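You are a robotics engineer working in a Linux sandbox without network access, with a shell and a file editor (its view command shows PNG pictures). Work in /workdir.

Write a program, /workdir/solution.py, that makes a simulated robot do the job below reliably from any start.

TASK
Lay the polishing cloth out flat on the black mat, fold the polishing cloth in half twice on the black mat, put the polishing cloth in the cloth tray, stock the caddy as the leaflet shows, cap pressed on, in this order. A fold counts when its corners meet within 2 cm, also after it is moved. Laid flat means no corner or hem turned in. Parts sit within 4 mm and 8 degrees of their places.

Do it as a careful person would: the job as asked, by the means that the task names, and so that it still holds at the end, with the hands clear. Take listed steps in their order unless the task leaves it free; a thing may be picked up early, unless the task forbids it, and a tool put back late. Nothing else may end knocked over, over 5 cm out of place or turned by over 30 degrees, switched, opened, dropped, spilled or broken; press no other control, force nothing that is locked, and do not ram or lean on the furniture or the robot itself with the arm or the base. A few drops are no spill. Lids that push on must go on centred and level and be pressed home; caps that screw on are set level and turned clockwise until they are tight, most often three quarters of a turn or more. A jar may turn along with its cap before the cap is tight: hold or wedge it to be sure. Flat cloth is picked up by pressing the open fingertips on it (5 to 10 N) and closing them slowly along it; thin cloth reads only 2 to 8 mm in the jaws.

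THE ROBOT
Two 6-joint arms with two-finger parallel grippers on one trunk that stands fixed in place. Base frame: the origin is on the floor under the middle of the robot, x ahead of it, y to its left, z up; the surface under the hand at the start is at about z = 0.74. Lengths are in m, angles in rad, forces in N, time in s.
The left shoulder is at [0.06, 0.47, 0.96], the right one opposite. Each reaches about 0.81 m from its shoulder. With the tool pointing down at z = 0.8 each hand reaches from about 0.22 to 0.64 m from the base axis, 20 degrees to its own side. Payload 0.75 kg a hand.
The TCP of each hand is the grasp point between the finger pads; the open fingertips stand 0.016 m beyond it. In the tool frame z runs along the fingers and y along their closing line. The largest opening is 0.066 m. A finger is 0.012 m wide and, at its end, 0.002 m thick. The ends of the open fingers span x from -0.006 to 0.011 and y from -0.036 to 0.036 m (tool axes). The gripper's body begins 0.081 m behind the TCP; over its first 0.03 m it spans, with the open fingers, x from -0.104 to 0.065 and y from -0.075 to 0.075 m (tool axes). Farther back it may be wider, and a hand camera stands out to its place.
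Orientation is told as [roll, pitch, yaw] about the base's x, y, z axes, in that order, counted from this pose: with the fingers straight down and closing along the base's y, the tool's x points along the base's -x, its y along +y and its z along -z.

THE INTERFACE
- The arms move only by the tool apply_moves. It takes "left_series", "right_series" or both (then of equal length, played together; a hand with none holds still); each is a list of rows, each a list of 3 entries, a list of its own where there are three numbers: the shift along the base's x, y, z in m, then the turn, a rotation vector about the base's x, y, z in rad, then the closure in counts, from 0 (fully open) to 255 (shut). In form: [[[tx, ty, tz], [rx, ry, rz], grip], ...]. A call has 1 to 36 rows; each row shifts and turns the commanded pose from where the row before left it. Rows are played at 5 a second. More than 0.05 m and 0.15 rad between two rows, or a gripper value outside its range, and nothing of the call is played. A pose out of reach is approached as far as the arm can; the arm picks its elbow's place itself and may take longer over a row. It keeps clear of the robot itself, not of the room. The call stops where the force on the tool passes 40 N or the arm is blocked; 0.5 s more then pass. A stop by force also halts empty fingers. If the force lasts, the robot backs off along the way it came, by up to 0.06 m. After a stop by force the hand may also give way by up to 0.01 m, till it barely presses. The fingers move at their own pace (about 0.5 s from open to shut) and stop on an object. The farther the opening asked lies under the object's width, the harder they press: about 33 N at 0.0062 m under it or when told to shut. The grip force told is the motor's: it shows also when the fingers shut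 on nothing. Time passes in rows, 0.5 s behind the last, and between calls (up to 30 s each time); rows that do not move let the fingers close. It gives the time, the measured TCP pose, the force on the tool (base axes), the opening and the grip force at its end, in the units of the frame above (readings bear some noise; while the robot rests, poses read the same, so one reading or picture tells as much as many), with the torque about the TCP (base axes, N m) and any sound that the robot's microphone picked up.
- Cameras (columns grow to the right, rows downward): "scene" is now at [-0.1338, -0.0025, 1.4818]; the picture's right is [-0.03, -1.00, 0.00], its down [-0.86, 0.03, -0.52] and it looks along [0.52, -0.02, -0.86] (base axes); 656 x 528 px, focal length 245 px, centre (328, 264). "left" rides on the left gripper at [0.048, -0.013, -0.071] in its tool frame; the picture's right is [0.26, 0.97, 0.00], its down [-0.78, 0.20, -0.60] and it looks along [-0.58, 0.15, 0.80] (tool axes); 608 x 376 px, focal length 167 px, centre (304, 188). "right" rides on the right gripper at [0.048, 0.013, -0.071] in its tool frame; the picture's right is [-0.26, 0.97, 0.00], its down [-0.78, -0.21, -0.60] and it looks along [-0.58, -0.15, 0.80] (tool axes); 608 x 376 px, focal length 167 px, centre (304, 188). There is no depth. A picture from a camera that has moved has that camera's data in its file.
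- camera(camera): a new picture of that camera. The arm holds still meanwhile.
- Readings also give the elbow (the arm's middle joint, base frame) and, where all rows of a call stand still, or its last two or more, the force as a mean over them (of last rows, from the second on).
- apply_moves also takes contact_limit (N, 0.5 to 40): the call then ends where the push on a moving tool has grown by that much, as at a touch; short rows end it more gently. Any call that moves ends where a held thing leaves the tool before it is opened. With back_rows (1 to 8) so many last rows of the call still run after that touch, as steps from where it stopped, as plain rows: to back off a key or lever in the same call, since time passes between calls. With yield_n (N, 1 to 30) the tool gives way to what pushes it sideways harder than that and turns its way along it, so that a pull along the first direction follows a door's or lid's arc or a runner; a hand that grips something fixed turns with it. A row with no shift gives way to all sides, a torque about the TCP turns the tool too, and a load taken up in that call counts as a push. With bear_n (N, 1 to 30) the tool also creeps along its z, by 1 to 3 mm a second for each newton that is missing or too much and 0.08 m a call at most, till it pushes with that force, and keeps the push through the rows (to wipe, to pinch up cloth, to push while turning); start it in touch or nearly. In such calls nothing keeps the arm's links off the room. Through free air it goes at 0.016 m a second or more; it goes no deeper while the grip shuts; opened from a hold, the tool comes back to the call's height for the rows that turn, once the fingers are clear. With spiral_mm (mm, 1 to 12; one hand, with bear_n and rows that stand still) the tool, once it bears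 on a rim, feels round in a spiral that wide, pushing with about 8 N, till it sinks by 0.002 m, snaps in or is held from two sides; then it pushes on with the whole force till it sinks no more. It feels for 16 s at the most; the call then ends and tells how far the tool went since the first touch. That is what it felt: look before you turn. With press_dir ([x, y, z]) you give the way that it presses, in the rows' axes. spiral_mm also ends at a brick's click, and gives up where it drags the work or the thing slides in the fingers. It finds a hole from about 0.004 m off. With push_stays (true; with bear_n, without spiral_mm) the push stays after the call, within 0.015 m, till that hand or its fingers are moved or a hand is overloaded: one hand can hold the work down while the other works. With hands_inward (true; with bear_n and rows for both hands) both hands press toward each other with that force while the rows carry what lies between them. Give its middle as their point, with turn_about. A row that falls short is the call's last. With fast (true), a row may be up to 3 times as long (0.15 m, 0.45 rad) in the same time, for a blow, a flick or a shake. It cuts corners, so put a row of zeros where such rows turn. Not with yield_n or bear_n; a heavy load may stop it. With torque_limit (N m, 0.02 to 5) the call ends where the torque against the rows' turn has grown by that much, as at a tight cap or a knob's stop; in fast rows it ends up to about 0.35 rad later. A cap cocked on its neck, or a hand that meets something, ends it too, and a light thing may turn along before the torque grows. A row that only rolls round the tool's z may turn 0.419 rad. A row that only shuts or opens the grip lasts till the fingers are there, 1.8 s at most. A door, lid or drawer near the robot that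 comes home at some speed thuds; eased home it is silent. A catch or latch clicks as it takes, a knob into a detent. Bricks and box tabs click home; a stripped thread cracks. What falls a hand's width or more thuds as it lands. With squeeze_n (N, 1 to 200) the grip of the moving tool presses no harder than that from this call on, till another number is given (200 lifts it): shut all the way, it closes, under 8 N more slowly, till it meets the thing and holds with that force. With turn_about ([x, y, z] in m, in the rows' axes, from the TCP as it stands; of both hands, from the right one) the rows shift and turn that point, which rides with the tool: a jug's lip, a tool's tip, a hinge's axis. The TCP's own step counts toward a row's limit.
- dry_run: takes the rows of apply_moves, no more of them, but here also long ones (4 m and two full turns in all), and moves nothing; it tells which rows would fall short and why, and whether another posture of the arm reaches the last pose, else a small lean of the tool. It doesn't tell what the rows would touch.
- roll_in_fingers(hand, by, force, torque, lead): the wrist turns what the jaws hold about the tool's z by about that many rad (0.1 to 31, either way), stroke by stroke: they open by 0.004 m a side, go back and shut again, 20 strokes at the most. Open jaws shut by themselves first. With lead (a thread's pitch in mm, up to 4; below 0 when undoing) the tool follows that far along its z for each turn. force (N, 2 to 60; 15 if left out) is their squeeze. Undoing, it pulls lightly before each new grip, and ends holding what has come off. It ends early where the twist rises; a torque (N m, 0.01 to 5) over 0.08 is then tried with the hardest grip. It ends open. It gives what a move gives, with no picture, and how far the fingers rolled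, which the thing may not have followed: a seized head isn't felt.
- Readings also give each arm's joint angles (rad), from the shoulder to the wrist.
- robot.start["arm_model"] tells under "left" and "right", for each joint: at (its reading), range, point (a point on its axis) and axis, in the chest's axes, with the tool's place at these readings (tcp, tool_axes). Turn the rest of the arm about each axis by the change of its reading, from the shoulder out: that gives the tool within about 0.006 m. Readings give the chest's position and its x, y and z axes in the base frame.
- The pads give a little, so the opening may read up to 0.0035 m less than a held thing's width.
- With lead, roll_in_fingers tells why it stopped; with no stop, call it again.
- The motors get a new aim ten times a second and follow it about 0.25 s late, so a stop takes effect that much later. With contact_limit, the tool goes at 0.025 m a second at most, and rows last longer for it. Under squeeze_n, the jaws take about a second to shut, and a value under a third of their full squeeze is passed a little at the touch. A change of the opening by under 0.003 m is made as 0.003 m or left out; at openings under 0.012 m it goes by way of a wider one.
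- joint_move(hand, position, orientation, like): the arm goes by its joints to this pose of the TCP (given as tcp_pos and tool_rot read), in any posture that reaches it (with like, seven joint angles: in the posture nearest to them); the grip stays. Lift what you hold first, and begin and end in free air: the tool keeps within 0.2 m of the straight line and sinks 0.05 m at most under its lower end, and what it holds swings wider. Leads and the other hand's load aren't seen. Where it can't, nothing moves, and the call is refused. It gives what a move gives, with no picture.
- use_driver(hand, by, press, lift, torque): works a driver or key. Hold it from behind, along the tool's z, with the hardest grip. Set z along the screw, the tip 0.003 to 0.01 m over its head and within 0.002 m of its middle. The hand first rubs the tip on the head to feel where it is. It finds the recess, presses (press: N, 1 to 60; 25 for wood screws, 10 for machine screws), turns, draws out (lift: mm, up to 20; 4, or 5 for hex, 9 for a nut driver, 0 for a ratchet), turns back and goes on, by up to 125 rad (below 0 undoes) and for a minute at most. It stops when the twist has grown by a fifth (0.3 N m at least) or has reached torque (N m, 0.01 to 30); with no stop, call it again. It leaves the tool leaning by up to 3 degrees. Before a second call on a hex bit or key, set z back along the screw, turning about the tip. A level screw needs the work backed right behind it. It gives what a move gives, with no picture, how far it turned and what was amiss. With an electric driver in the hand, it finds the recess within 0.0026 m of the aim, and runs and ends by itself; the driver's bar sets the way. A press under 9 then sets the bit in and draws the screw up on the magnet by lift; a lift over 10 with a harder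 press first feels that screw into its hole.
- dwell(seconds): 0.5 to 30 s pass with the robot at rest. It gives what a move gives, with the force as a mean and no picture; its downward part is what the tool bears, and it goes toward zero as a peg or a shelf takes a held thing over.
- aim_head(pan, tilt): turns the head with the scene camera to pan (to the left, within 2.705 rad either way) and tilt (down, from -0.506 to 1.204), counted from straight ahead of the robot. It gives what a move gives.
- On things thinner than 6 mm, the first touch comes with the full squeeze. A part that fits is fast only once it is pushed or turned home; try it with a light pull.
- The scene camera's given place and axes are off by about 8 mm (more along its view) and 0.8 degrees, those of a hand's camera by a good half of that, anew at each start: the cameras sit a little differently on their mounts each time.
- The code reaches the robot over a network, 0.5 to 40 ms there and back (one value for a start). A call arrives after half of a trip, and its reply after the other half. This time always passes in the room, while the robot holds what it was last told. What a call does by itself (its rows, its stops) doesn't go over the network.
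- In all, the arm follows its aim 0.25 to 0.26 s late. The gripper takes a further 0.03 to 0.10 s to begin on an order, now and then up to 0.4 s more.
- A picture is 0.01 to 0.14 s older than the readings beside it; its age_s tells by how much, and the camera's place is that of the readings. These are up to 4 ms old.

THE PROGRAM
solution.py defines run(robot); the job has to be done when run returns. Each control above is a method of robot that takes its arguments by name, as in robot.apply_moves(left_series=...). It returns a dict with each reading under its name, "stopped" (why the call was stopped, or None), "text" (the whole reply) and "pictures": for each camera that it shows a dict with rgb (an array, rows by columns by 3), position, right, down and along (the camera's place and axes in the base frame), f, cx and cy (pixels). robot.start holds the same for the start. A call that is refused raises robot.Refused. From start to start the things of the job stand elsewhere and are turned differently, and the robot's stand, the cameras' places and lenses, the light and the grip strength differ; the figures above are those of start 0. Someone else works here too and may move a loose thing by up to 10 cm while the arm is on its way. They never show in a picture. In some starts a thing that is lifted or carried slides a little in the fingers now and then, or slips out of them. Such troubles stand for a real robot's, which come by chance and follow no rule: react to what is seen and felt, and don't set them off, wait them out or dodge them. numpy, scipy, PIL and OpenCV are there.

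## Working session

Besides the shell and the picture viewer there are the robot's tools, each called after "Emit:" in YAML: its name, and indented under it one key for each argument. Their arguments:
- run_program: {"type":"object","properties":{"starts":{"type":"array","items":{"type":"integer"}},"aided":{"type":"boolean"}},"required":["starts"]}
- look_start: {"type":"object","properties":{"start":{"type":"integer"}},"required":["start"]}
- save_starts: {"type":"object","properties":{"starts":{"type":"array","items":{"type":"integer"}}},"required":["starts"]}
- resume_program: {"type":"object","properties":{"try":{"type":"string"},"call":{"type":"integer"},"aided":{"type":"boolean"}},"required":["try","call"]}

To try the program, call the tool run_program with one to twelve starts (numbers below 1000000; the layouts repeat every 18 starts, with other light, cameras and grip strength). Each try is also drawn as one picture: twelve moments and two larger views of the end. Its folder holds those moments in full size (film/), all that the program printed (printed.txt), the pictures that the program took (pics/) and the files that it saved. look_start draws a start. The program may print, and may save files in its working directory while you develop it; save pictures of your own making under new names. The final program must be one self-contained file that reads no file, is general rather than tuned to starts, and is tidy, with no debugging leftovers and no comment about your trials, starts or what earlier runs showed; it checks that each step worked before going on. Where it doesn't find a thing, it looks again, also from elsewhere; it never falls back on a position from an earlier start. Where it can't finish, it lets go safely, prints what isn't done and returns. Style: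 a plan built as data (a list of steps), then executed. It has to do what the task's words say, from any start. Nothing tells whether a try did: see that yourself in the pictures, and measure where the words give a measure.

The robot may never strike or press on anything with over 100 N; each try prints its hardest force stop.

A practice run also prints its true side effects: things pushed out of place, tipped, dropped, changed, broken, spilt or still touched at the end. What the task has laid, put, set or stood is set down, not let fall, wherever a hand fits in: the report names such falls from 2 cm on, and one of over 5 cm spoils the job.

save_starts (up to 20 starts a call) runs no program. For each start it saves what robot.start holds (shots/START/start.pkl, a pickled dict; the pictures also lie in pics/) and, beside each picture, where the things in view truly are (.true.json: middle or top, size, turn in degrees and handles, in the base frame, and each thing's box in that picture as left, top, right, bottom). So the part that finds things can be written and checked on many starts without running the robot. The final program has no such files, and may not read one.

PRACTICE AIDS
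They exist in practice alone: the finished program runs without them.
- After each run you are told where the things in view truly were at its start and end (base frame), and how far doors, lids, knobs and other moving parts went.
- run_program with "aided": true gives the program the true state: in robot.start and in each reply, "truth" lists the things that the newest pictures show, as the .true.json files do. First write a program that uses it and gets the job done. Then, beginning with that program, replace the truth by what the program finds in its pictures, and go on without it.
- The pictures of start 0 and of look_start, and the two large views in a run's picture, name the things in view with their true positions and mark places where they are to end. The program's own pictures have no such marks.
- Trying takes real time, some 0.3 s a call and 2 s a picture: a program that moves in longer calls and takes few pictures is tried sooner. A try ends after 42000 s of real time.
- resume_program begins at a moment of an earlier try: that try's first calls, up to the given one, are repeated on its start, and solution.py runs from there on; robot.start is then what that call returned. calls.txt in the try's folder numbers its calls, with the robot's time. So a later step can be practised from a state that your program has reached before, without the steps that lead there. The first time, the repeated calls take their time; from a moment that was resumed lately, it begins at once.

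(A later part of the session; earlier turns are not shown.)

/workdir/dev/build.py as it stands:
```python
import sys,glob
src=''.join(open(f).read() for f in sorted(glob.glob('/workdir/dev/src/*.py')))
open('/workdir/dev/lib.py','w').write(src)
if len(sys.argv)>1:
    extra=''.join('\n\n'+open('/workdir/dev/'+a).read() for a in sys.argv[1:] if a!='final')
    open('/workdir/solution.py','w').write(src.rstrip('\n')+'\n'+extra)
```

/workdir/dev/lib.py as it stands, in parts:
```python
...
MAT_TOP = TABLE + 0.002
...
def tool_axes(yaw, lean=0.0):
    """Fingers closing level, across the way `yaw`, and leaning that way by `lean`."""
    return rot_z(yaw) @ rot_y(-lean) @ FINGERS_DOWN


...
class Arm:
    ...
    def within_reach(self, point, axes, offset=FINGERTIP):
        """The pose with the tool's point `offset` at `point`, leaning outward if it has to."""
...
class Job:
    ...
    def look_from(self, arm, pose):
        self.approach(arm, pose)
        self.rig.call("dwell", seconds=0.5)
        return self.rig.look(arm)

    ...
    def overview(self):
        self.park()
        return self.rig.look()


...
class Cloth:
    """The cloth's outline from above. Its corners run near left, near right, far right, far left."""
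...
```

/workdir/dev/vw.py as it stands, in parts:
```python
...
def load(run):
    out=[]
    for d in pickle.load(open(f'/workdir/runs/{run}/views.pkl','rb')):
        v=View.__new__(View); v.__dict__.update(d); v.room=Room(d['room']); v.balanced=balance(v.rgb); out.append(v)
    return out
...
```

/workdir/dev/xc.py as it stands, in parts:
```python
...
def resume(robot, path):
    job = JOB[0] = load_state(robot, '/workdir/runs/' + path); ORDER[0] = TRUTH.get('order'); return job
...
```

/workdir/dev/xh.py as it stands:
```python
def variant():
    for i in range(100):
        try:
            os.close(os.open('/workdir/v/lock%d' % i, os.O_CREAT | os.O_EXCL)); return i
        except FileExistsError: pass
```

Emit:
run_program:
  starts: [329,330,331,332,333,334,335,336,337,338,339,340]
  aided: true

```text
start 329: the program ran to its end; ended at 294 s after 210 calls; force stops 0; side effects: none; picture: runs/099_start329/film.png
truly, at the start (base frame, m): polishing cloth middle [0.409, 0.319, 0.741], its own corners [[0.254, 0.477, 0.741], [0.251, 0.175, 0.741], [0.555, 0.167, 0.742], [0.558, 0.467, 0.741]], 100% lying open; black mat top [0.455, -0.05, 0.742], turned -90.0 degrees; cloth tray top [0.38, -0.397, 0.744], turned -94.0 degrees; cleaning caddy middle [0.594, 0.324, 0.756], turned 98.0 degrees; dropper bottle middle [0.705, -0.269, 0.78], turned 14.0 degrees; dust blower middle [0.714, -0.375, 0.797], turned 174.0 degrees; swab tube middle [0.567, -0.531, 0.78], turned 108.0 degrees; dropper cap middle [0.612, -0.306, 0.75], turned 33.0 degrees; cloth tray middle [0.38, -0.397, 0.752], turned -94.0 degrees
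truly, at the end (base frame, m): polishing cloth middle [0.363, -0.42, 0.75], its own corners [[0.44, -0.348, 0.751], [0.418, -0.347, 0.745], [0.421, -0.346, 0.747], [0.43, -0.344, 0.749]], 26% lying open; black mat top [0.455, -0.05, 0.742], turned -90.0 degrees; cloth tray top [0.38, -0.397, 0.744], turned -94.0 degrees; cleaning caddy middle [0.594, 0.324, 0.756], turned 98.0 degrees; dropper bottle middle [0.705, -0.269, 0.78], turned 14.0 degrees; dust blower middle [0.714, -0.375, 0.797], turned 174.0 degrees; swab tube middle [0.567, -0.531, 0.78], turned 108.0 degrees; dropper cap middle [0.612, -0.306, 0.75], turned 33.0 degrees; cloth tray middle [0.38, -0.397, 0.752], turned -94.0 degrees
V5 | turn@129 4,5 | d21 z14 s0.00 | w 2.3 2.1 | held x 2 -1 -14 y 4 0 1 W31 | f2@189 x 0 4 5 y 4 10 14 W23 | w 3.4 | pk x 1 9 19 y 4 8 5 W20 | tray@210 x 3 12 22 y 1 3 -1 W23

start 330: the program ran to its end; ended at 316 s after 225 calls; force stops 0; side effects: none; picture: runs/099_start330/film.png
truly, at the start (base frame, m): polishing cloth middle [0.333, 0.284, 0.739], its own corners [[0.195, 0.444, 0.712], [0.194, 0.141, 0.707], [0.476, 0.131, 0.744], [0.481, 0.433, 0.741]], 100% lying open; black mat top [0.455, -0.05, 0.742], turned -90.0 degrees; cloth tray top [0.365, -0.395, 0.744], turned -90.0 degrees; cleaning caddy middle [0.591, 0.314, 0.756], turned 40.0 degrees; dropper bottle middle [0.611, -0.399, 0.78], turned -141.0 degrees; dust blower middle [0.501, -0.579, 0.797], turned -57.0 degrees; swab tube middle [0.602, -0.299, 0.78], turned -66.0 degrees; dropper cap middle [0.647, -0.464, 0.75], turned -48.0 degrees; cloth tray middle [0.365, -0.395, 0.752], turned -90.0 degrees
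truly, at the end (base frame, m): polishing cloth middle [0.351, -0.42, 0.75], its own corners [[0.407, -0.335, 0.748], [0.407, -0.338, 0.745], [0.411, -0.339, 0.747], [0.394, -0.341, 0.748]], 26% lying open; black mat top [0.455, -0.05, 0.742], turned -90.0 degrees; cloth tray top [0.365, -0.395, 0.744], turned -90.0 degrees; cleaning caddy middle [0.591, 0.314, 0.756], turned 40.0 degrees; dropper bottle middle [0.611, -0.399, 0.78], turned -141.0 degrees; dust blower middle [0.501, -0.579, 0.797], turned -57.0 degrees; swab tube middle [0.602, -0.299, 0.78], turned -66.0 degrees; dropper cap middle [0.647, -0.464, 0.75], turned -48.0 degrees; cloth tray middle [0.365, -0.395, 0.752], turned -90.0 degrees
V2 | turn@121 6,5 | d21 z0 s0.79 | d13 z14 s0.00 | w 2.3 1.9 | held x 5 -13 -26 y 1 -13 -3 W43 | f2@204 x 4 -11 -14 y 1 3 -1 W30 | w 3.0 | pk x 4 -12 -4 y 1 1 3 W19 | tray@225 x 4 -13 0 y -1 -3 3 W17

start 331: the program ran to its end; ended at 374 s after 267 calls; force stops 0; side effects: none; picture: runs/099_start331/film.png
truly, at the start (base frame, m): polishing cloth middle [0.383, 0.274, 0.742], its own corners [[0.263, 0.46, 0.741], [0.201, 0.164, 0.74], [0.495, 0.096, 0.744], [0.547, 0.388, 0.775]], 100% lying open; black mat top [0.455, -0.05, 0.742], turned -90.0 degrees; cloth tray top [0.373, -0.416, 0.744], turned -93.0 degrees; cleaning caddy middle [0.571, 0.316, 0.756], turned 100.0 degrees; dropper bottle middle [0.59, -0.338, 0.78], turned 133.0 degrees; dust blower middle [0.572, -0.589, 0.797], turned -32.0 degrees; swab tube middle [0.599, -0.509, 0.78], turned -102.0 degrees; dropper cap middle [0.652, -0.345, 0.75], turned -81.0 degrees; cloth tray middle [0.373, -0.416, 0.752], turned -93.0 degrees
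truly, at the end (base frame, m): polishing cloth middle [0.376, -0.396, 0.752], its own corners [[0.468, -0.386, 0.746], [0.365, -0.27, 0.746], [0.371, -0.27, 0.757], [0.465, -0.378, 0.746]], 33% lying open; black mat top [0.455, -0.05, 0.742], turned -90.0 degrees; cloth tray top [0.373, -0.416, 0.744], turned -93.0 degrees; cleaning caddy middle [0.571, 0.316, 0.756], turned 100.0 degrees; dropper bottle middle [0.59, -0.338, 0.78], turned 133.0 degrees; dust blower middle [0.572, -0.589, 0.797], turned -32.0 degrees; swab tube middle [0.599, -0.509, 0.78], turned -102.0 degrees; dropper cap middle [0.652, -0.345, 0.75], turned -81.0 degrees; cloth tray middle [0.373, -0.416, 0.752], turned -93.0 degrees
V0 | turn@133 5,4 | d21 z0 s0.94 | d20 z0 s0.74 | d16 z4 s0.01 | w 2.0 2.6 | held x 6 9 -80 y 0 -7 -107 W138 | f2@247 x 6 20 -77 y 0 -7 -102 W136 | w 7.9 | pk x 6 24 -71 y 1 -5 -94 W130 | tray@267 x 6 100 103 y 0 -108 -116 W155

start 332: the program ran to its end; ended at 282 s after 193 calls; force stops 0; side effects: none; picture: runs/099_start332/film.png
truly, at the start (base frame, m): polishing cloth middle [0.363, 0.347, 0.741], its own corners [[0.224, 0.52, 0.741], [0.193, 0.219, 0.736], [0.493, 0.181, 0.742], [0.525, 0.482, 0.741]], 100% lying open; black mat top [0.455, -0.05, 0.742], turned -90.0 degrees; cloth tray top [0.375, -0.396, 0.744], turned -87.0 degrees; cleaning caddy middle [0.609, 0.339, 0.756], turned 52.0 degrees; dropper bottle middle [0.566, -0.418, 0.78], turned 56.0 degrees; dust blower middle [0.505, -0.565, 0.797], turned -72.0 degrees; swab tube middle [0.727, -0.376, 0.78], turned 8.0 degrees; dropper cap middle [0.556, -0.346, 0.75], turned 36.0 degrees; cloth tray middle [0.375, -0.396, 0.752], turned -87.0 degrees
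truly, at the end (base frame, m): polishing cloth middle [0.502, -0.016, 0.748], its own corners [[0.561, 0.062, 0.752], [0.559, 0.056, 0.743], [0.559, 0.059, 0.745], [0.564, 0.058, 0.747]], 25% lying open; black mat top [0.455, -0.05, 0.742], turned -90.0 degrees; cloth tray top [0.375, -0.396, 0.744], turned -87.0 degrees; cleaning caddy middle [0.609, 0.339, 0.756], turned 52.0 degrees; dropper bottle middle [0.566, -0.418, 0.78], turned 56.0 degrees; dust blower middle [0.505, -0.565, 0.797], turned -72.0 degrees; swab tube middle [0.727, -0.376, 0.78], turned 8.0 degrees; dropper cap middle [0.556, -0.346, 0.75], turned 36.0 degrees; cloth tray middle [0.375, -0.396, 0.752], turned -87.0 degrees; leaflet middle [0.842, 0.198, 0.873], turned -81.0 degrees
V5 | turn@134 4,3 | d16 z14 s0.00 | w 2.3 1.9 | held x 2 -6 -8 y -1 -4 0 W19 | f2@191 x 0 5 2 y 3 2 6 W11
ERR Failed("a place is out of the right arm's reach") ['main:2124', 'stage:2108', 'put_in_tray:1330', 'scoop_fold:1254', 'come_down:1125', 'follow:315']

start 333: the program ran to its end; ended at 305 s after 213 calls; force stops 0; side effects: none; picture: runs/099_start333/film.png
truly, at the start (base frame, m): polishing cloth middle [0.35, 0.335, 0.74], its own corners [[0.223, 0.517, 0.741], [0.19, 0.22, 0.706], [0.468, 0.161, 0.743], [0.521, 0.458, 0.741]], 100% lying open; black mat top [0.455, -0.05, 0.742], turned -90.0 degrees; cloth tray top [0.394, -0.402, 0.744], turned -95.0 degrees; cleaning caddy middle [0.578, 0.24, 0.756], turned -138.0 degrees; dropper bottle middle [0.579, -0.333, 0.78], turned -178.0 degrees; dust blower middle [0.579, -0.467, 0.797], turned 62.0 degrees; swab tube middle [0.652, -0.556, 0.78], turned -134.0 degrees; dropper cap middle [0.582, -0.547, 0.75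], turned -125.0 degrees; cloth tray middle [0.394, -0.402, 0.752], turned -95.0 degrees
truly, at the end (base frame, m): polishing cloth middle [0.384, -0.422, 0.751], its own corners [[0.467, -0.362, 0.745], [0.442, -0.346, 0.745], [0.448, -0.346, 0.747], [0.456, -0.359, 0.748]], 27% lying open; black mat top [0.455, -0.05, 0.742], turned -90.0 degrees; cloth tray top [0.394, -0.402, 0.744], turned -95.0 degrees; cleaning caddy middle [0.578, 0.24, 0.756], turned -138.0 degrees; dropper bottle middle [0.579, -0.333, 0.78], turned -178.0 degrees; dust blower middle [0.579, -0.467, 0.797], turned 62.0 degrees; swab tube middle [0.652, -0.556, 0.78], turned -134.0 degrees; dropper cap middle [0.582, -0.547, 0.75], turned -125.0 degrees; cloth tray middle [0.394, -0.402, 0.752], turned -95.0 degrees
V4 | turn@133 5,4 | d12 z2 s0.00 | w 2.0 2.3 | held x 4 1 9 y 3 -6 -5 W12 | f2@192 x 4 11 18 y 2 -6 -1 W18 | w 2.9 | pk x 4 12 19 y 2 -6 -3 W19 | tray@213 x 6 14 25 y 0 -13 -16 W30

start 334: the program ran to its end; ended at 206 s after 132 calls; force stops 0; side effects: none; picture: runs/099_start334/film.png
truly, at the start (base frame, m): polishing cloth middle [0.418, 0.292, 0.743], its own corners [[0.298, 0.476, 0.741], [0.238, 0.181, 0.741], [0.534, 0.117, 0.744], [0.588, 0.389, 0.744]], 100% lying open; black mat top [0.455, -0.05, 0.742], turned -90.0 degrees; cloth tray top [0.408, -0.408, 0.744], turned -95.0 degrees; cleaning caddy middle [0.598, 0.298, 0.756], turned 126.0 degrees; dropper bottle middle [0.617, -0.411, 0.78], turned 164.0 degrees; dust blower middle [0.481, -0.591, 0.797], turned -20.0 degrees; swab tube middle [0.666, -0.576, 0.78], turned 98.0 degrees; dropper cap middle [0.685, -0.323, 0.75], turned 83.0 degrees; cloth tray middle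 [0.408, -0.408, 0.752], turned -95.0 degrees
truly, at the end (base frame, m): polishing cloth middle [0.435, -0.026, 0.744], its own corners [[0.28, 0.045, 0.743], [0.58, 0.047, 0.743], [0.585, 0.046, 0.746], [0.285, 0.044, 0.745]], 53% lying open; cloth tray top [0.408, -0.408, 0.744], turned -95.0 degrees; cleaning caddy middle [0.598, 0.298, 0.756], turned 126.0 degrees; dropper bottle middle [0.617, -0.411, 0.78], turned 164.0 degrees; dust blower middle [0.481, -0.591, 0.797], turned -20.0 degrees; swab tube middle [0.666, -0.576, 0.78], turned 98.0 degrees; dropper cap middle [0.685, -0.323, 0.75], turned 83.0 degrees; cloth tray middle [0.408, -0.408, 0.752], turned -95.0 degrees
V3 | turn@128 5,5
ERR Failed('the robot refused a move (it found no way there; nothing moved)') ['main:2124', 'stage:2108', 'fold_again:1309', 'take_hems:1222', 'take_posture:347', 'call:273']

start 335: the program ran to its end; ended at 266 s after 179 calls; force stops 0; side effects: none; picture: runs/099_start335/film.png
truly, at the start (base frame, m): polishing cloth middle [0.35, 0.292, 0.74], its own corners [[0.216, 0.469, 0.741], [0.188, 0.169, 0.713], [0.475, 0.123, 0.742], [0.516, 0.422, 0.741]], 100% lying open; black mat top [0.455, -0.1, 0.742], turned -90.0 degrees; cloth tray top [0.373, -0.461, 0.744], turned -88.0 degrees; cleaning caddy middle [0.615, 0.242, 0.756], turned -178.0 degrees; dropper bottle middle [0.527, -0.577, 0.78], turned 100.0 degrees; dust blower middle [0.695, -0.478, 0.797], turned -38.0 degrees; swab tube middle [0.597, -0.456, 0.78], turned -54.0 degrees; dropper cap middle [0.632, -0.402, 0.75], turned -170.0 degrees; cloth tray middle [0.373, -0.461, 0.752], turned -88.0 degrees
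truly, at the end (base frame, m): polishing cloth middle [0.504, -0.028, 0.748], its own corners [[0.55, 0.047, 0.776], [0.562, 0.049, 0.743], [0.565, 0.05, 0.745], [0.563, 0.05, 0.747]], 26% lying open; black mat top [0.455, -0.1, 0.742], turned -90.0 degrees; cloth tray top [0.373, -0.461, 0.744], turned -88.0 degrees; cleaning caddy middle [0.615, 0.242, 0.756], turned -178.0 degrees; dropper bottle middle [0.527, -0.577, 0.78], turned 100.0 degrees; dust blower middle [0.695, -0.478, 0.797], turned -38.0 degrees; swab tube middle [0.597, -0.456, 0.78], turned -54.0 degrees; dropper cap middle [0.632, -0.402, 0.75], turned -170.0 degrees; leaflet middle [0.859, 0.031, 0.873], turned -93.0 degrees; cloth tray middle [0.373, -0.461, 0.752], turned -88.0 degrees
V1 | turn@122 5,3 | d30 z4 s0.00 | w 2.5 2.2 | held x 3 -4 -23 y -1 -15 -21 W51 | f2@177 x 3 1 -12 y 1 1 -2 W35
ERR Failed("a place is out of the right arm's reach") ['main:2124', 'stage:2108', 'put_in_tray:1330', 'scoop_fold:1254', 'come_down:1125', 'follow:315']

start 336: the program ran to its end; ended at 327 s after 226 calls; force stops 0; side effects: none; picture: runs/099_start336/film.png
truly, at the start (base frame, m): polishing cloth middle [0.349, 0.283, 0.74], its own corners [[0.189, 0.424, 0.716], [0.208, 0.123, 0.741], [0.51, 0.147, 0.742], [0.481, 0.448, 0.741]], 100% lying open; black mat top [0.455, -0.1, 0.742], turned -90.0 degrees; cloth tray top [0.368, -0.452, 0.744], turned -88.0 degrees; cleaning caddy middle [0.593, 0.322, 0.756], turned -171.0 degrees; dropper bottle middle [0.646, -0.459, 0.78], turned 123.0 degrees; dust blower middle [0.528, -0.578, 0.797], turned 176.0 degrees; swab tube middle [0.45, -0.627, 0.78], turned -31.0 degrees; dropper cap middle [0.686, -0.524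, 0.75], turned -96.0 degrees; cloth tray middle [0.368, -0.452, 0.752], turned -88.0 degrees
truly, at the end (base frame, m): polishing cloth middle [0.344, -0.471, 0.751], its own corners [[0.406, -0.389, 0.746], [0.391, -0.384, 0.745], [0.393, -0.383, 0.747], [0.385, -0.384, 0.749]], 25% lying open; black mat top [0.455, -0.1, 0.742], turned -90.0 degrees; cloth tray top [0.368, -0.452, 0.744], turned -88.0 degrees; cleaning caddy middle [0.593, 0.322, 0.756], turned -171.0 degrees; dropper bottle middle [0.646, -0.459, 0.78], turned 123.0 degrees; dust blower middle [0.528, -0.578, 0.797], turned 176.0 degrees; swab tube middle [0.45, -0.627, 0.78], turned -31.0 degrees; dropper cap middle [0.686, -0.524, 0.75], turned -96.0 degrees; cloth tray middle [0.368, -0.452, 0.752], turned -88.0 degrees
V1 | turn@147 6,3 | d11 z19 s0.00 | w 2.5 2.0 | held x 3 -6 6 y -1 -5 -3 W18 | f2@204 x 3 -3 13 y 0 0 -1 W17 | w 3.0 | pk x 3 -3 16 y 0 0 -4 W20 | tray@226 x 2 -6 15 y 1 0 -5 W22

start 337: the program ran to its end; ended at 297 s after 207 calls; force stops 0; side effects: none; picture: runs/099_start337/film.png
truly, at the start (base frame, m): polishing cloth middle [0.355, 0.367, 0.74], its own corners [[0.24, 0.557, 0.741], [0.191, 0.264, 0.702], [0.462, 0.185, 0.742], [0.533, 0.479, 0.741]], 100% lying open; black mat top [0.455, -0.05, 0.742], turned -90.0 degrees; cloth tray top [0.408, -0.308, 0.745], turned 87.0 degrees; cleaning caddy middle [0.537, 0.284, 0.756], turned -101.0 degrees; dropper bottle middle [0.512, -0.464, 0.78], turned 158.0 degrees; dust blower middle [0.656, -0.552, 0.797], turned 6.0 degrees; swab tube middle [0.441, -0.505, 0.78], turned -87.0 degrees; dropper cap middle [0.684, -0.435, 0.75], turned 91.0 degrees; cloth tray middle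 [0.408, -0.308, 0.753], turned 87.0 degrees
truly, at the end (base frame, m): polishing cloth middle [0.397, -0.331, 0.752], its own corners [[0.467, -0.254, 0.751], [0.454, -0.254, 0.747], [0.461, -0.258, 0.749], [0.459, -0.258, 0.75]], 26% lying open; black mat top [0.455, -0.05, 0.742], turned -90.0 degrees; cloth tray top [0.408, -0.308, 0.745], turned 87.0 degrees; cleaning caddy middle [0.537, 0.284, 0.756], turned -101.0 degrees; dropper bottle middle [0.512, -0.464, 0.78], turned 158.0 degrees; dust blower middle [0.656, -0.552, 0.797], turned 6.0 degrees; swab tube middle [0.441, -0.505, 0.78], turned -87.0 degrees; dropper cap middle [0.684, -0.435, 0.75], turned 91.0 degrees; cloth tray middle [0.408, -0.308, 0.753], turned 87.0 degrees
V0 | turn@128 6,6 | d13 z2 s0.00 | w 2.3 1.9 | held x 5 -5 -16 y 3 -2 3 W24 | f2@186 x 5 0 -8 y 2 1 7 W14 | w 3.0 | pk x 6 2 -2 y 2 1 6 W9 | tray@207 x 7 5 13 y -4 -4 0 W14

start 338: the program ran to its end; ended at 304 s after 212 calls; force stops 0; side effects: none; picture: runs/099_start338/film.png
truly, at the start (base frame, m): polishing cloth middle [0.339, 0.299, 0.74], its own corners [[0.195, 0.463, 0.726], [0.191, 0.161, 0.712], [0.479, 0.142, 0.745], [0.492, 0.444, 0.741]], 100% lying open; black mat top [0.455, -0.05, 0.742], turned -90.0 degrees; cloth tray top [0.373, -0.397, 0.744], turned -94.0 degrees; cleaning caddy middle [0.558, 0.228, 0.757], turned 66.0 degrees; dropper bottle middle [0.442, -0.601, 0.78], turned -68.0 degrees; dust blower middle [0.59, -0.461, 0.797], turned 141.0 degrees; swab tube middle [0.623, -0.374, 0.78], turned 97.0 degrees; dropper cap middle [0.529, -0.528, 0.75], turned -117.0 degrees; cloth tray middle [0.373, -0.397, 0.752], turned -94.0 degrees
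truly, at the end (base frame, m): polishing cloth middle [0.374, -0.414, 0.75], its own corners [[0.464, -0.367, 0.746], [0.443, -0.347, 0.745], [0.448, -0.347, 0.747], [0.448, -0.353, 0.749]], 26% lying open; black mat top [0.455, -0.05, 0.742], turned -90.0 degrees; cloth tray top [0.373, -0.397, 0.744], turned -94.0 degrees; cleaning caddy middle [0.558, 0.229, 0.757], turned 66.0 degrees; dropper bottle middle [0.442, -0.601, 0.78], turned -68.0 degrees; dust blower middle [0.59, -0.461, 0.797], turned 141.0 degrees; swab tube middle [0.623, -0.374, 0.78], turned 97.0 degrees; dropper cap middle [0.529, -0.528, 0.75], turned -117.0 degrees; cloth tray middle [0.373, -0.397, 0.752], turned -94.0 degrees
V4 | turn@132 3,5 | d12 z14 s0.00 | w 2.6 2.2 | held x 2 -9 -24 y 4 -17 0 W42 | f2@191 x 3 -4 -3 y 3 2 8 W21 | w 2.9 | pk x 4 -3 18 y 2 2 -9 W24 | tray@212 x 5 5 21 y 0 -6 -20 W29

start 339: the program ran to its end; ended at 322 s after 221 calls; force stops 0; side effects: none; picture: runs/099_start339/film.png
truly, at the start (base frame, m): polishing cloth middle [0.346, 0.282, 0.74], its own corners [[0.213, 0.46, 0.741], [0.192, 0.161, 0.704], [0.47, 0.111, 0.744], [0.513, 0.411, 0.741]], 100% lying open; black mat top [0.455, -0.05, 0.742], turned -90.0 degrees; cloth tray top [0.393, -0.436, 0.744], turned -88.0 degrees; cleaning caddy middle [0.597, 0.25, 0.756], turned 102.0 degrees; dropper bottle middle [0.652, -0.333, 0.78], turned -154.0 degrees; dust blower middle [0.711, -0.5, 0.797], turned -66.0 degrees; swab tube middle [0.629, -0.405, 0.78], turned 26.0 degrees; dropper cap middle [0.553, -0.335, 0.75], turned 77.0 degrees; cloth tray middle [0.393, -0.436, 0.752], turned -88.0 degrees
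truly, at the end (base frame, m): polishing cloth middle [0.395, -0.453, 0.749], its own corners [[0.476, -0.386, 0.751], [0.466, -0.382, 0.745], [0.472, -0.384, 0.747], [0.467, -0.39, 0.749]], 26% lying open; black mat top [0.455, -0.05, 0.742], turned -90.0 degrees; cloth tray top [0.393, -0.436, 0.744], turned -88.0 degrees; cleaning caddy middle [0.597, 0.25, 0.756], turned 102.0 degrees; dropper bottle middle [0.652, -0.333, 0.78], turned -154.0 degrees; dust blower middle [0.711, -0.5, 0.797], turned -66.0 degrees; swab tube middle [0.629, -0.405, 0.78], turned 26.0 degrees; dropper cap middle [0.553, -0.335, 0.75], turned 77.0 degrees; cloth tray middle [0.393, -0.436, 0.752], turned -88.0 degrees
V2 | turn@142 7,6 | d16 z13 s0.00 | w 2.5 1.9 | held x 6 -4 -12 y 0 -22 -10 W42 | f2@200 x 5 -3 -1 y 1 -3 -4 W24 | w 3.4 | pk x 5 -3 7 y 0 -2 1 W10 | tray@221 x 6 1 10 y -2 -8 -4 W12

start 340: the program ran to its end; ended at 350 s after 246 calls; force stops 0; side effects: none; picture: runs/099_start340/film.png
truly, at the start (base frame, m): polishing cloth middle [0.349, 0.298, 0.741], its own corners [[0.213, 0.473, 0.741], [0.188, 0.173, 0.714], [0.477, 0.131, 0.744], [0.514, 0.428, 0.741]], 100% lying open; black mat top [0.455, -0.05, 0.742], turned -90.0 degrees; cloth tray top [0.378, -0.414, 0.744], turned -90.0 degrees; cleaning caddy middle [0.566, 0.367, 0.756], turned -122.0 degrees; dropper bottle middle [0.564, -0.343, 0.78], turned -120.0 degrees; dust blower middle [0.555, -0.435, 0.797], turned -102.0 degrees; swab tube middle [0.662, -0.397, 0.78], turned -64.0 degrees; dropper cap middle [0.672, -0.5, 0.75], turned 95.0 degrees; cloth tray middle [0.378, -0.414, 0.752], turned -90.0 degrees
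truly, at the end (base frame, m): polishing cloth middle [0.371, -0.436, 0.75], its own corners [[0.448, -0.36, 0.747], [0.431, -0.362, 0.745], [0.432, -0.363, 0.746], [0.438, -0.366, 0.747]], 26% lying open; black mat top [0.455, -0.05, 0.742], turned -90.0 degrees; cloth tray top [0.378, -0.414, 0.744], turned -90.0 degrees; cleaning caddy middle [0.566, 0.367, 0.756], turned -122.0 degrees; dropper bottle middle [0.564, -0.343, 0.78], turned -120.0 degrees; dust blower middle [0.555, -0.435, 0.797], turned -102.0 degrees; swab tube middle [0.662, -0.397, 0.78], turned -64.0 degrees; dropper cap middle [0.672, -0.5, 0.75], turned 95.0 degrees; cloth tray middle [0.378, -0.414, 0.752], turned -90.0 degrees
V3 | turn@134 4,5 | d19 z0 s1.00 | d14 z11 s0.06 | w 2.6 2.1 | held x -2 -9 -8 y 5 -1 5 W12 | f2@224 x -1 0 4 y 4 2 10 W11 | w 3.1 | pk x -1 1 8 y 4 2 11 W14 | tray@246 x 1 7 17 y -1 -4 2 W17
```

```bash
cd /workdir; cat dev/tv.py; python3 dev/tv.py '099_*' f2,tray 6 0.13
```

```text
# tv.py RUN stage[,stage] cols half [tag]: top views centred on the cloth at the recorded stage ends
import sys,glob,json,os,cv2,pickle,numpy as np
run,stages,cols,half=sys.argv[1],sys.argv[2].split(','),int(sys.argv[3]),float(sys.argv[4]); ims=[]; N=1900//cols
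for st in stages:
  for r in sorted(glob.glob(f'/workdir/runs/{run}')):
    if not os.path.exists(r+'/res.pkl'): continue
    rec=[x for x in pickle.load(open(r+'/res.pkl','rb')) if x['stage']==st.split(':')[0] and x['tag']==(st+':end').split(':')[1]]
    if not rec: continue
    calls=[l.split() for l in open(r+'/calls.txt') if l.split() and l.split()[0].isdigit()]
    pics=sorted(glob.glob(r+'/pics/*.png'),key=lambda f:int(os.path.basename(f).split('_')[0]))
    n=sum(1 for c in calls if c[3].startswith('camera') and int(c[0])>rec[-1]['call']); f=pics[len(pics)-1-n]
    j=json.load(open(f[:-4]+'.json')); im=cv2.imread(f)
    def top(c,half,N):
        X,Y=np.meshgrid(np.linspace(c[0]+half,c[0]-half,N),np.linspace(c[1]+half,c[1]-half,N),indexing='ij'); P=np.dstack([X,Y,X*0+.747])-j['position']
        c3=P@np.array([j['right'],j['down'],j['along']]).T
        return cv2.remap(im,(c3[...,:2]/c3[...,2:]*j['f']+[j['cx']-.5,j['cy']-.5]).astype(np.float32),None,cv2.INTER_CUBIC),X,Y
    o,X,Y=top(rec[-1]['c'].mean(0),.25,100); o=o.astype(float); m=(o[...,1]>.64*o[...,2])&(o[...,1]<1.08*o[...,2])&(o[...,0]<.47*o[...,1])&(o[...,2]>60)
    o=top((np.median(X[m]),np.median(Y[m])),half,N)[0]; cv2.putText(o,r[-3:]+' '+st,(4,14),0,.45,(0,0,255),2); ims.append(o)
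while len(ims)%cols: ims.append(ims[0]*0)
cv2.imwrite('/workdir/v/a.png',np.vstack([np.hstack(ims[i:i+cols]) for i in range(0,len(ims),cols)]))
```

View /workdir/v/a.png

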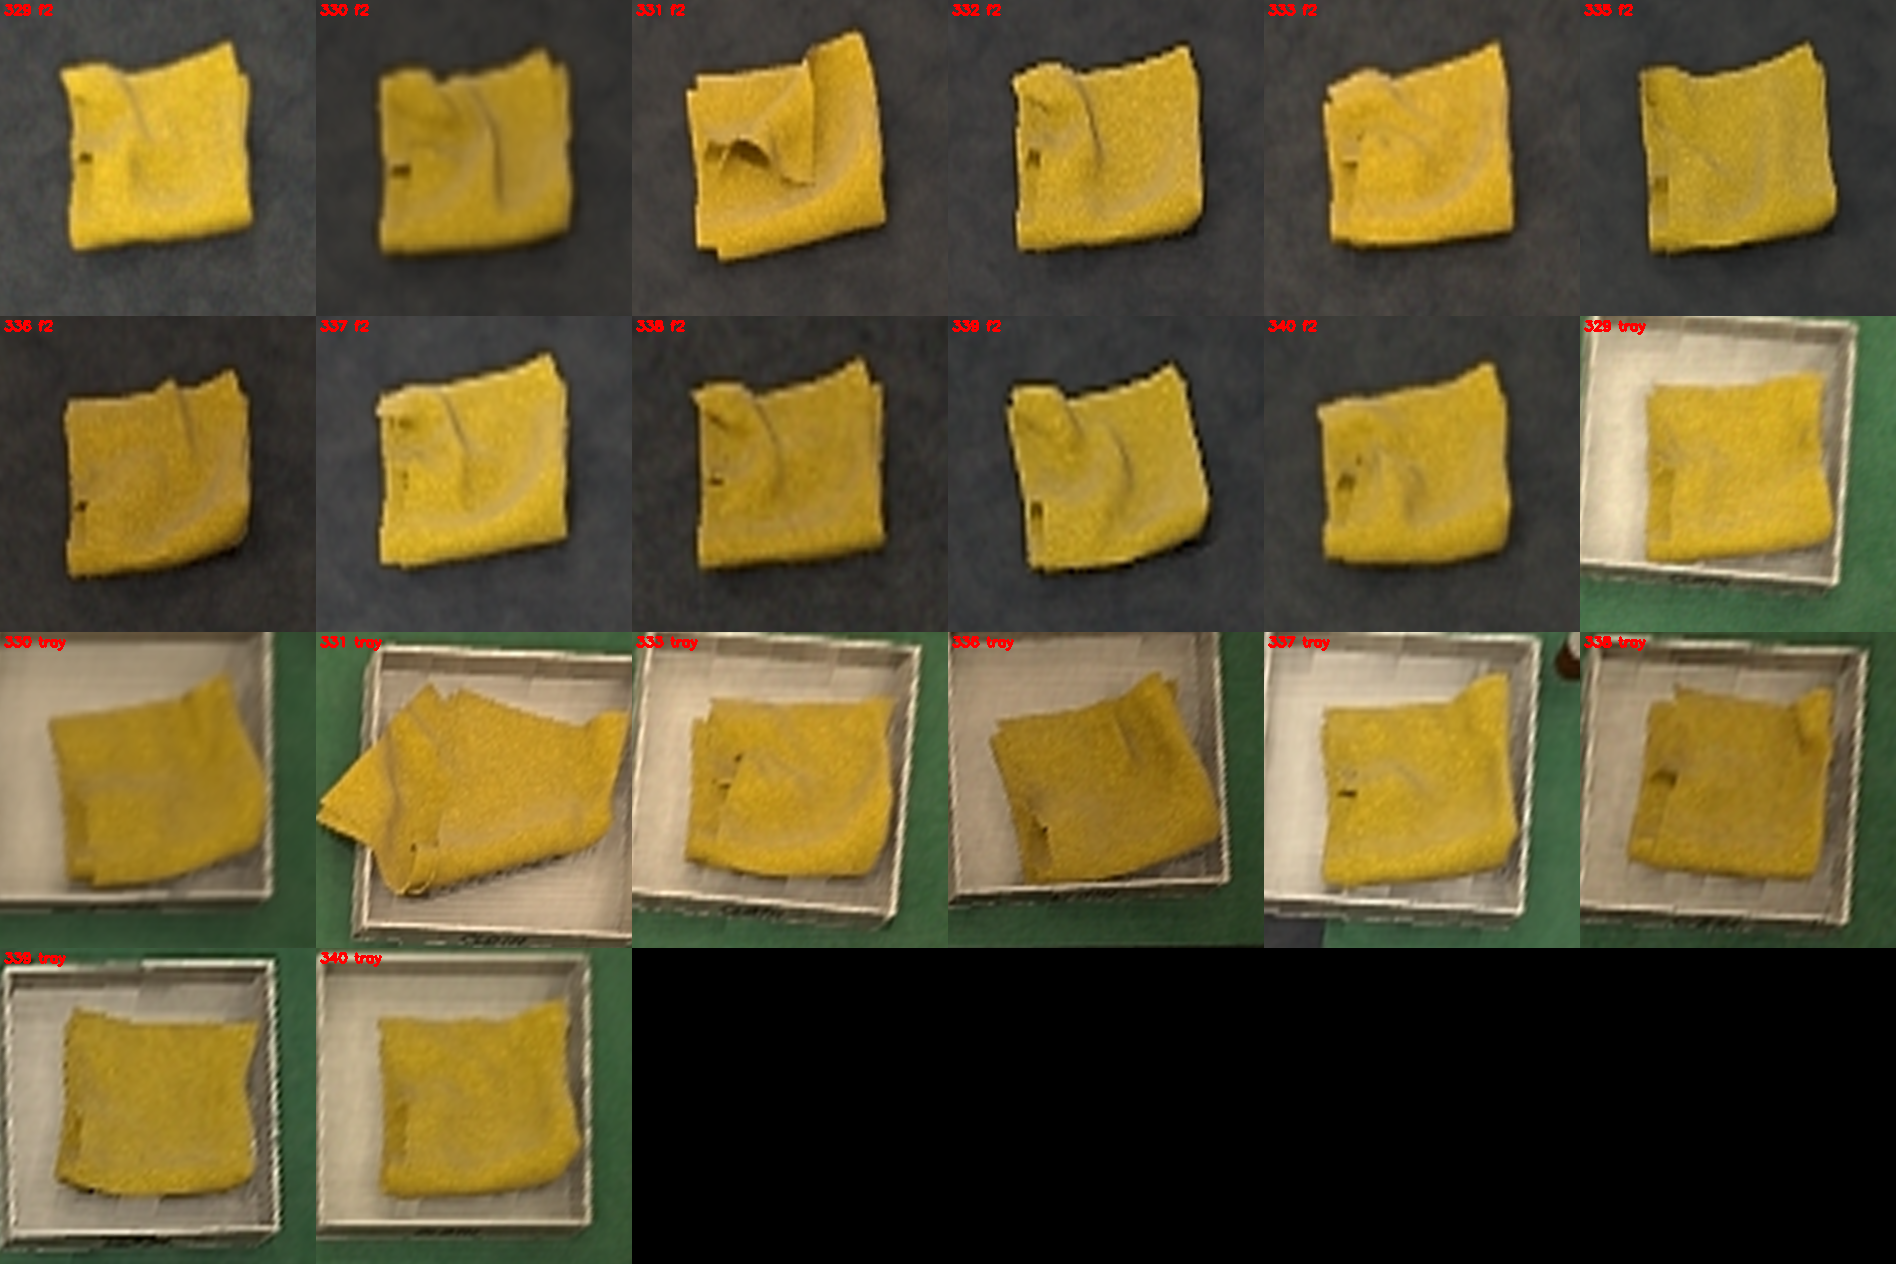

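```bash
cd /workdir; cat > dev/r3.py <<'E'
import sys,glob,pickle,numpy as np
mm=lambda v:' '.join('%4d'%round(x*1e3) for x in v)
tags=sys.argv[2].split(',')
for r in sorted(glob.glob(f'/workdir/runs/{sys.argv[1]}')):
    R=[x for x in pickle.load(open(r+'/res.pkl','rb')) if x['stage']=='f2']
    last={x['tag']:x for x in R}
    if 'held' not in last: continue
    o=r[-3:]
    for t in tags:
        x=last[t]; ref=last['arch']['R']*[1,1,0]+[0,0,.742] if t in('before','down','arch') else (x['L'] if 'L' in x else last['held']['L'])
        o+=' |%s lo%s up%s'%(t,mm(x['c'][0]-ref),mm(x['c'][3]-ref))
    print(o)
E
python3 dev/r3.py '099_*' before,arch,lifted,spine; python3 dev/r3.py '099_*' mid,held,end; cat dev/ha.py
```

```text
329 |before lo -44   32    1 up -40   32    3 |arch lo -40   30    1 up -37   28    3 |lifted lo -41   13   -6 up -42    4    8 |spine lo -39   17   -6 up -42    5   11
330 |before lo -45   21    1 up -38   27    2 |arch lo -38   26    1 up -32   32    1 |lifted lo -36   13   -6 up -34    9    1 |spine lo -34   16   -7 up -34    9    2
331 |before lo -48   22    1 up -37   31    2 |arch lo -43   20    1 up -33   29    1 |lifted lo -48   10  -18 up -38   15   -6 |spine lo -48   14  -11 up -38   15   -4
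332 |before lo -45   34    1 up -41   32    3 |arch lo -41   31    1 up -39   27    3 |lifted lo -44   13   -6 up -45    4    2 |spine lo -43   16   -8 up -46    4    2
333 |before lo -42   32    1 up -37   31    3 |arch lo -40   30    1 up -37   29    3 |lifted lo -42   20  -25 up -40   16   -8 |spine lo -48   15  -18 up -41   14   -8
335 |before lo -43   34    1 up -39   31    3 |arch lo -39   34    1 up -36   29    3 |lifted lo -29   22  -18 up -43    4    4 |spine lo -31   22  -18 up -42    7    1
336 |before lo -45   36    1 up -41   32    3 |arch lo -41   36    1 up -39   30    3 |lifted lo -49   12   -2 up -41    7    4 |spine lo -49   15   -3 up -41    8    3
337 |before lo -43   37    1 up -38   33    3 |arch lo -41   34    1 up -36   28    3 |lifted lo -43   21  -21 up -40   13   -6 |spine lo -43   20  -20 up -38   14   -8
338 |before lo -40   36    1 up -37   35    3 |arch lo -38   33    1 up -36   31    3 |lifted lo -43   15   -8 up -40    8    4 |spine lo -39   20  -10 up -39   10    3
339 |before lo -44   28    1 up -37   30    2 |arch lo -40   29    1 up -35   30    2 |lifted lo -43   14   -8 up -39    9    5 |spine lo -42   17   -6 up -39    9    7
340 |before lo -42   36    1 up -41   32    3 |arch lo -41   31    1 up -38   22   15 |lifted lo -48   11  -12 up -44    6   -5 |spine lo -50   15   -9 up -45    8   -3
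329 |mid lo -12    2   43 up  -5    9   40 |held lo  22   22   18 up  35   21    1 |end lo  38   30    8 up  37   26   -6
330 |mid lo -19   20   21 up  -4    9   33 |held lo  15   20   20 up  28   10   11 |end lo  28   22   14 up  31   26   -8
331 |mid lo -40 -101  -98 up -28   10   23 |held lo -53  -76    5 up  36   24    4 |end lo -51  -70    0 up  46   25  -12
332 |mid lo -18    3   43 up -10    6   40 |held lo  31   28    6 up  33   24   -3 |end lo  39   41   -2 up  42   37   -7
333 |mid lo -44   19   10 up -30    7   23 |held lo  39   23   -6 up  31   22   -6 |end lo  47   30  -12 up  40   25  -10
335 |mid lo -21   19    9 up  21    9   31 |held lo  17    2   29 up  36    8   16 |end lo  24   29   21 up  37   32   -8
336 |mid lo -37   17   22 up -19    7   34 |held lo  46   23    3 up  34   21   -2 |end lo  63   11  -14 up  47   12  -10
337 |mid lo -40   22    1 up -20    6   34 |held lo  21   25    1 up  32   21   -2 |end lo  29   28  -11 up  37   22   -9
338 |mid lo -17    2   42 up  -7    7   37 |held lo  17   22   22 up  32    5   12 |end lo  35   30    7 up  34   24   -5
339 |mid lo -20   22   32 up  -7   13   35 |held lo  22   21   25 up  30    9   17 |end lo  29   33   10 up  27   34   -8
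340 |mid lo -45   15    7 up  -9    6   43 |held lo  36   28   -4 up  35   22   -4 |end lo  47   36  -10 up  43   28   -8
# ha.py RUN side cols x0 x1 y0 y1 scale skip step: crops of hand pictures after the survey
import sys,glob,cv2,numpy as np,os
run,side=sys.argv[1:3]; cols,x0,x1,y0,y1=map(int,sys.argv[3:8]); sc=float(sys.argv[8]); skip,step=map(int,sys.argv[9:11]); ims=[]
for r in sorted(glob.glob(f'/workdir/runs/{run}')):
    for k,f in enumerate(sorted(glob.glob(r+f'/pics/*{side}.png'),key=lambda f:int(os.path.basename(f).split('_')[0]))[skip::step]):
        im=cv2.resize(np.ascontiguousarray(cv2.imread(f)[::-1,::-1][y0:y1,x0:x1]),None,fx=sc,fy=sc,interpolation=cv2.INTER_CUBIC)
        cv2.putText(im,'%s.%d'%(r[-3:],k),(4,14),0,0.45,(0,0,255),2); ims.append(im)
while len(ims)%cols: ims.append(ims[0]*0)
cv2.imwrite('/workdir/v/a.png',np.vstack([np.hstack(ims[i:i+cols]) for i in range(0,len(ims),cols)]));print(len(ims))
```

```bash
cd /workdir; cat > dev/hb.py <<'E'
# hb.py RUN tag side cols x0 x1 y0 y1 scale: hand picture taken with the probe `tag`
import sys,glob,os,cv2,pickle,numpy as np
run,tag,side=sys.argv[1:4]; cols,x0,x1,y0,y1=map(int,sys.argv[4:9]); sc=float(sys.argv[9]); ims=[]
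for tag in tag.split(','):
 for r in sorted(glob.glob(f'/workdir/runs/{run}')):
    calls=[l.split() for l in open(r+'/calls.txt')]; pics=sorted(glob.glob(r+'/pics/*.png'),key=lambda f:int(os.path.basename(f).split('_')[0]))
    xs=[x for x in pickle.load(open(r+'/res.pkl','rb')) if x['tag']==tag]
    if not xs: continue
    n=sum(1 for c in calls if c[3].startswith('camera') and int(c[0])>xs[-1]['call']); im=cv2.imread(pics[len(pics)-1-n+{'scene':0,'left':1,'right':2}[side]])
    if side!='scene': im=im[::-1,::-1]
    im=cv2.resize(np.ascontiguousarray(im[y0:y1,x0:x1]),None,fx=sc,fy=sc,interpolation=cv2.INTER_CUBIC); cv2.putText(im,r[-3:]+' '+tag,(2,14),0,.45,(0,0,255),1); ims.append(im)
while len(ims)%cols: ims.append(ims[0]*0)
cv2.imwrite('/workdir/v/a.png',np.vstack([np.hstack(ims[i:i+cols]) for i in range(0,len(ims),cols)]))
E
python3 dev/hb.py '099_*' held right 4 100 560 60 376 1.0
```

```text
(no output)
```

View /workdir/v/a.png

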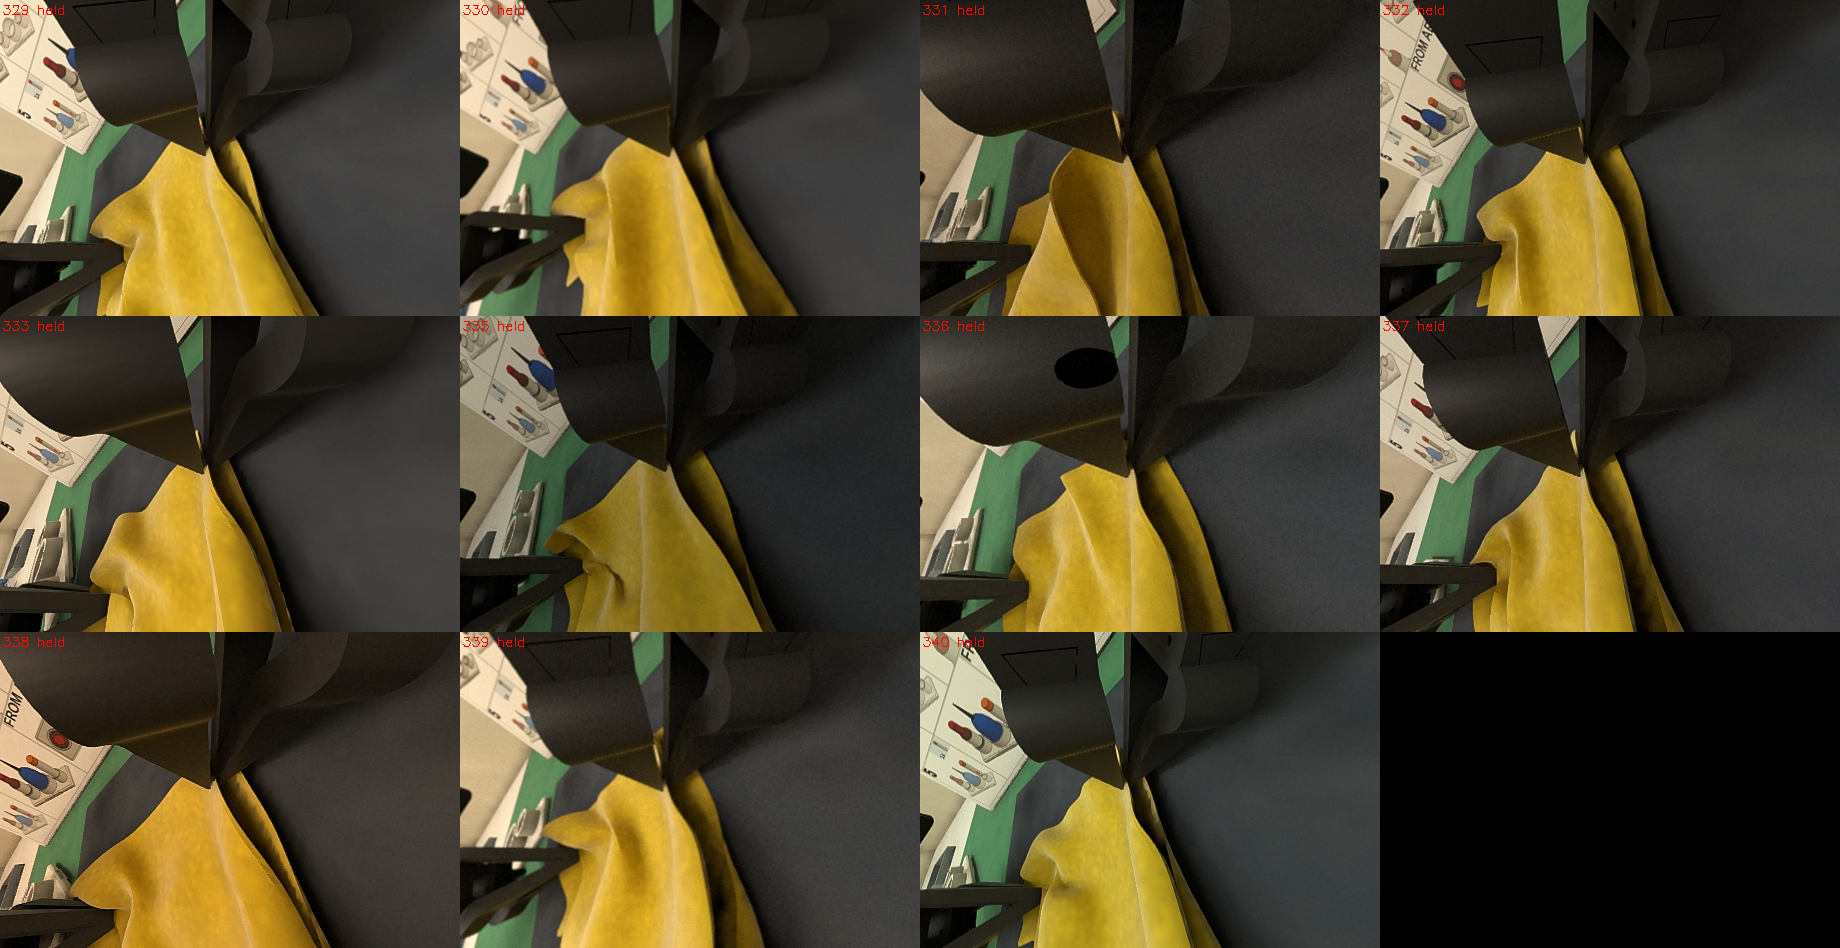

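```bash
cd /workdir; cat > dev/y4.py <<'E'
def main(robot):
    job = resume(robot, '099_start339/state200.pkl'); rig = job.rig; STAGE[0] = 'f2'
    cloth = Cloth(job.overview(), job.room, MAT_TOP + .008); c = cloth.centre
    for off, yaw, lean in (([0, .12, .06], -np.pi / 2, -.1), ([0, .15, .03], -np.pi / 2, .5), ([-.04, .12, .05], -.6, 0.)):
        job.look_from(rig.left, rig.left.within_reach(c + off, tool_axes(yaw, lean)))
E
python3 dev/build.py dbg.py xh.py xc.py y4.py
```

```text
(no output)
```

Emit:
resume_program:
  try: "099_start339"
  call: 200
  aided: true

```text
start 339: the program ran to its end; ended at 310 s after 16 calls; force stops 0; side effects: none; picture: runs/100_start339/film.png
truly, at the start (base frame, m): polishing cloth middle [0.346, 0.282, 0.74], its own corners [[0.213, 0.46, 0.741], [0.192, 0.161, 0.704], [0.47, 0.111, 0.744], [0.513, 0.411, 0.741]], 100% lying open; black mat top [0.455, -0.05, 0.742], turned -90.0 degrees; cloth tray top [0.393, -0.436, 0.744], turned -88.0 degrees; cleaning caddy middle [0.597, 0.25, 0.756], turned 102.0 degrees; dropper bottle middle [0.652, -0.333, 0.78], turned -154.0 degrees; dust blower middle [0.711, -0.5, 0.797], turned -66.0 degrees; swab tube middle [0.629, -0.405, 0.78], turned 26.0 degrees; dropper cap middle [0.553, -0.335, 0.75], turned 77.0 degrees; cloth tray middle [0.393, -0.436, 0.752], turned -88.0 degrees
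truly, at the end (base frame, m): polishing cloth middle [0.496, -0.026, 0.748], its own corners [[0.557, 0.055, 0.748], [0.548, 0.056, 0.743], [0.554, 0.056, 0.746], [0.55, 0.056, 0.748]], 26% lying open; black mat top [0.455, -0.05, 0.742], turned -90.0 degrees; cloth tray top [0.393, -0.436, 0.744], turned -88.0 degrees; cleaning caddy middle [0.597, 0.25, 0.756], turned 102.0 degrees; dropper bottle middle [0.652, -0.333, 0.78], turned -154.0 degrees; dust blower middle [0.711, -0.5, 0.797], turned -66.0 degrees; swab tube middle [0.629, -0.405, 0.78], turned 26.0 degrees; dropper cap middle [0.553, -0.335, 0.75], turned 77.0 degrees; cloth tray middle [0.393, -0.436, 0.752], turned -88.0 degrees; leaflet middle [0.857, 0.017, 0.873], turned -90.0 degrees
```

```bash
cd /workdir; ls runs/100_start339/pics | tail -5; python3 - <<'E'
import cv2,glob,os,numpy as np
fs=sorted(glob.glob('/workdir/runs/100_start339/pics/*left.png'),key=lambda f:int(os.path.basename(f).split('_')[0]))[-3:]
ims=[cv2.resize(cv2.imread(f)[::-1,::-1].copy(),None,fx=1.5,fy=1.5,interpolation=cv2.INTER_CUBIC) for f in fs]; ims.append(ims[0]*0)
cv2.imwrite('/workdir/v/a.png',np.vstack([np.hstack(ims[:2]),np.hstack(ims[2:])]))
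E
```

```text
241_left.png
246_left.json
246_left.png
252_left.json
252_left.png
```

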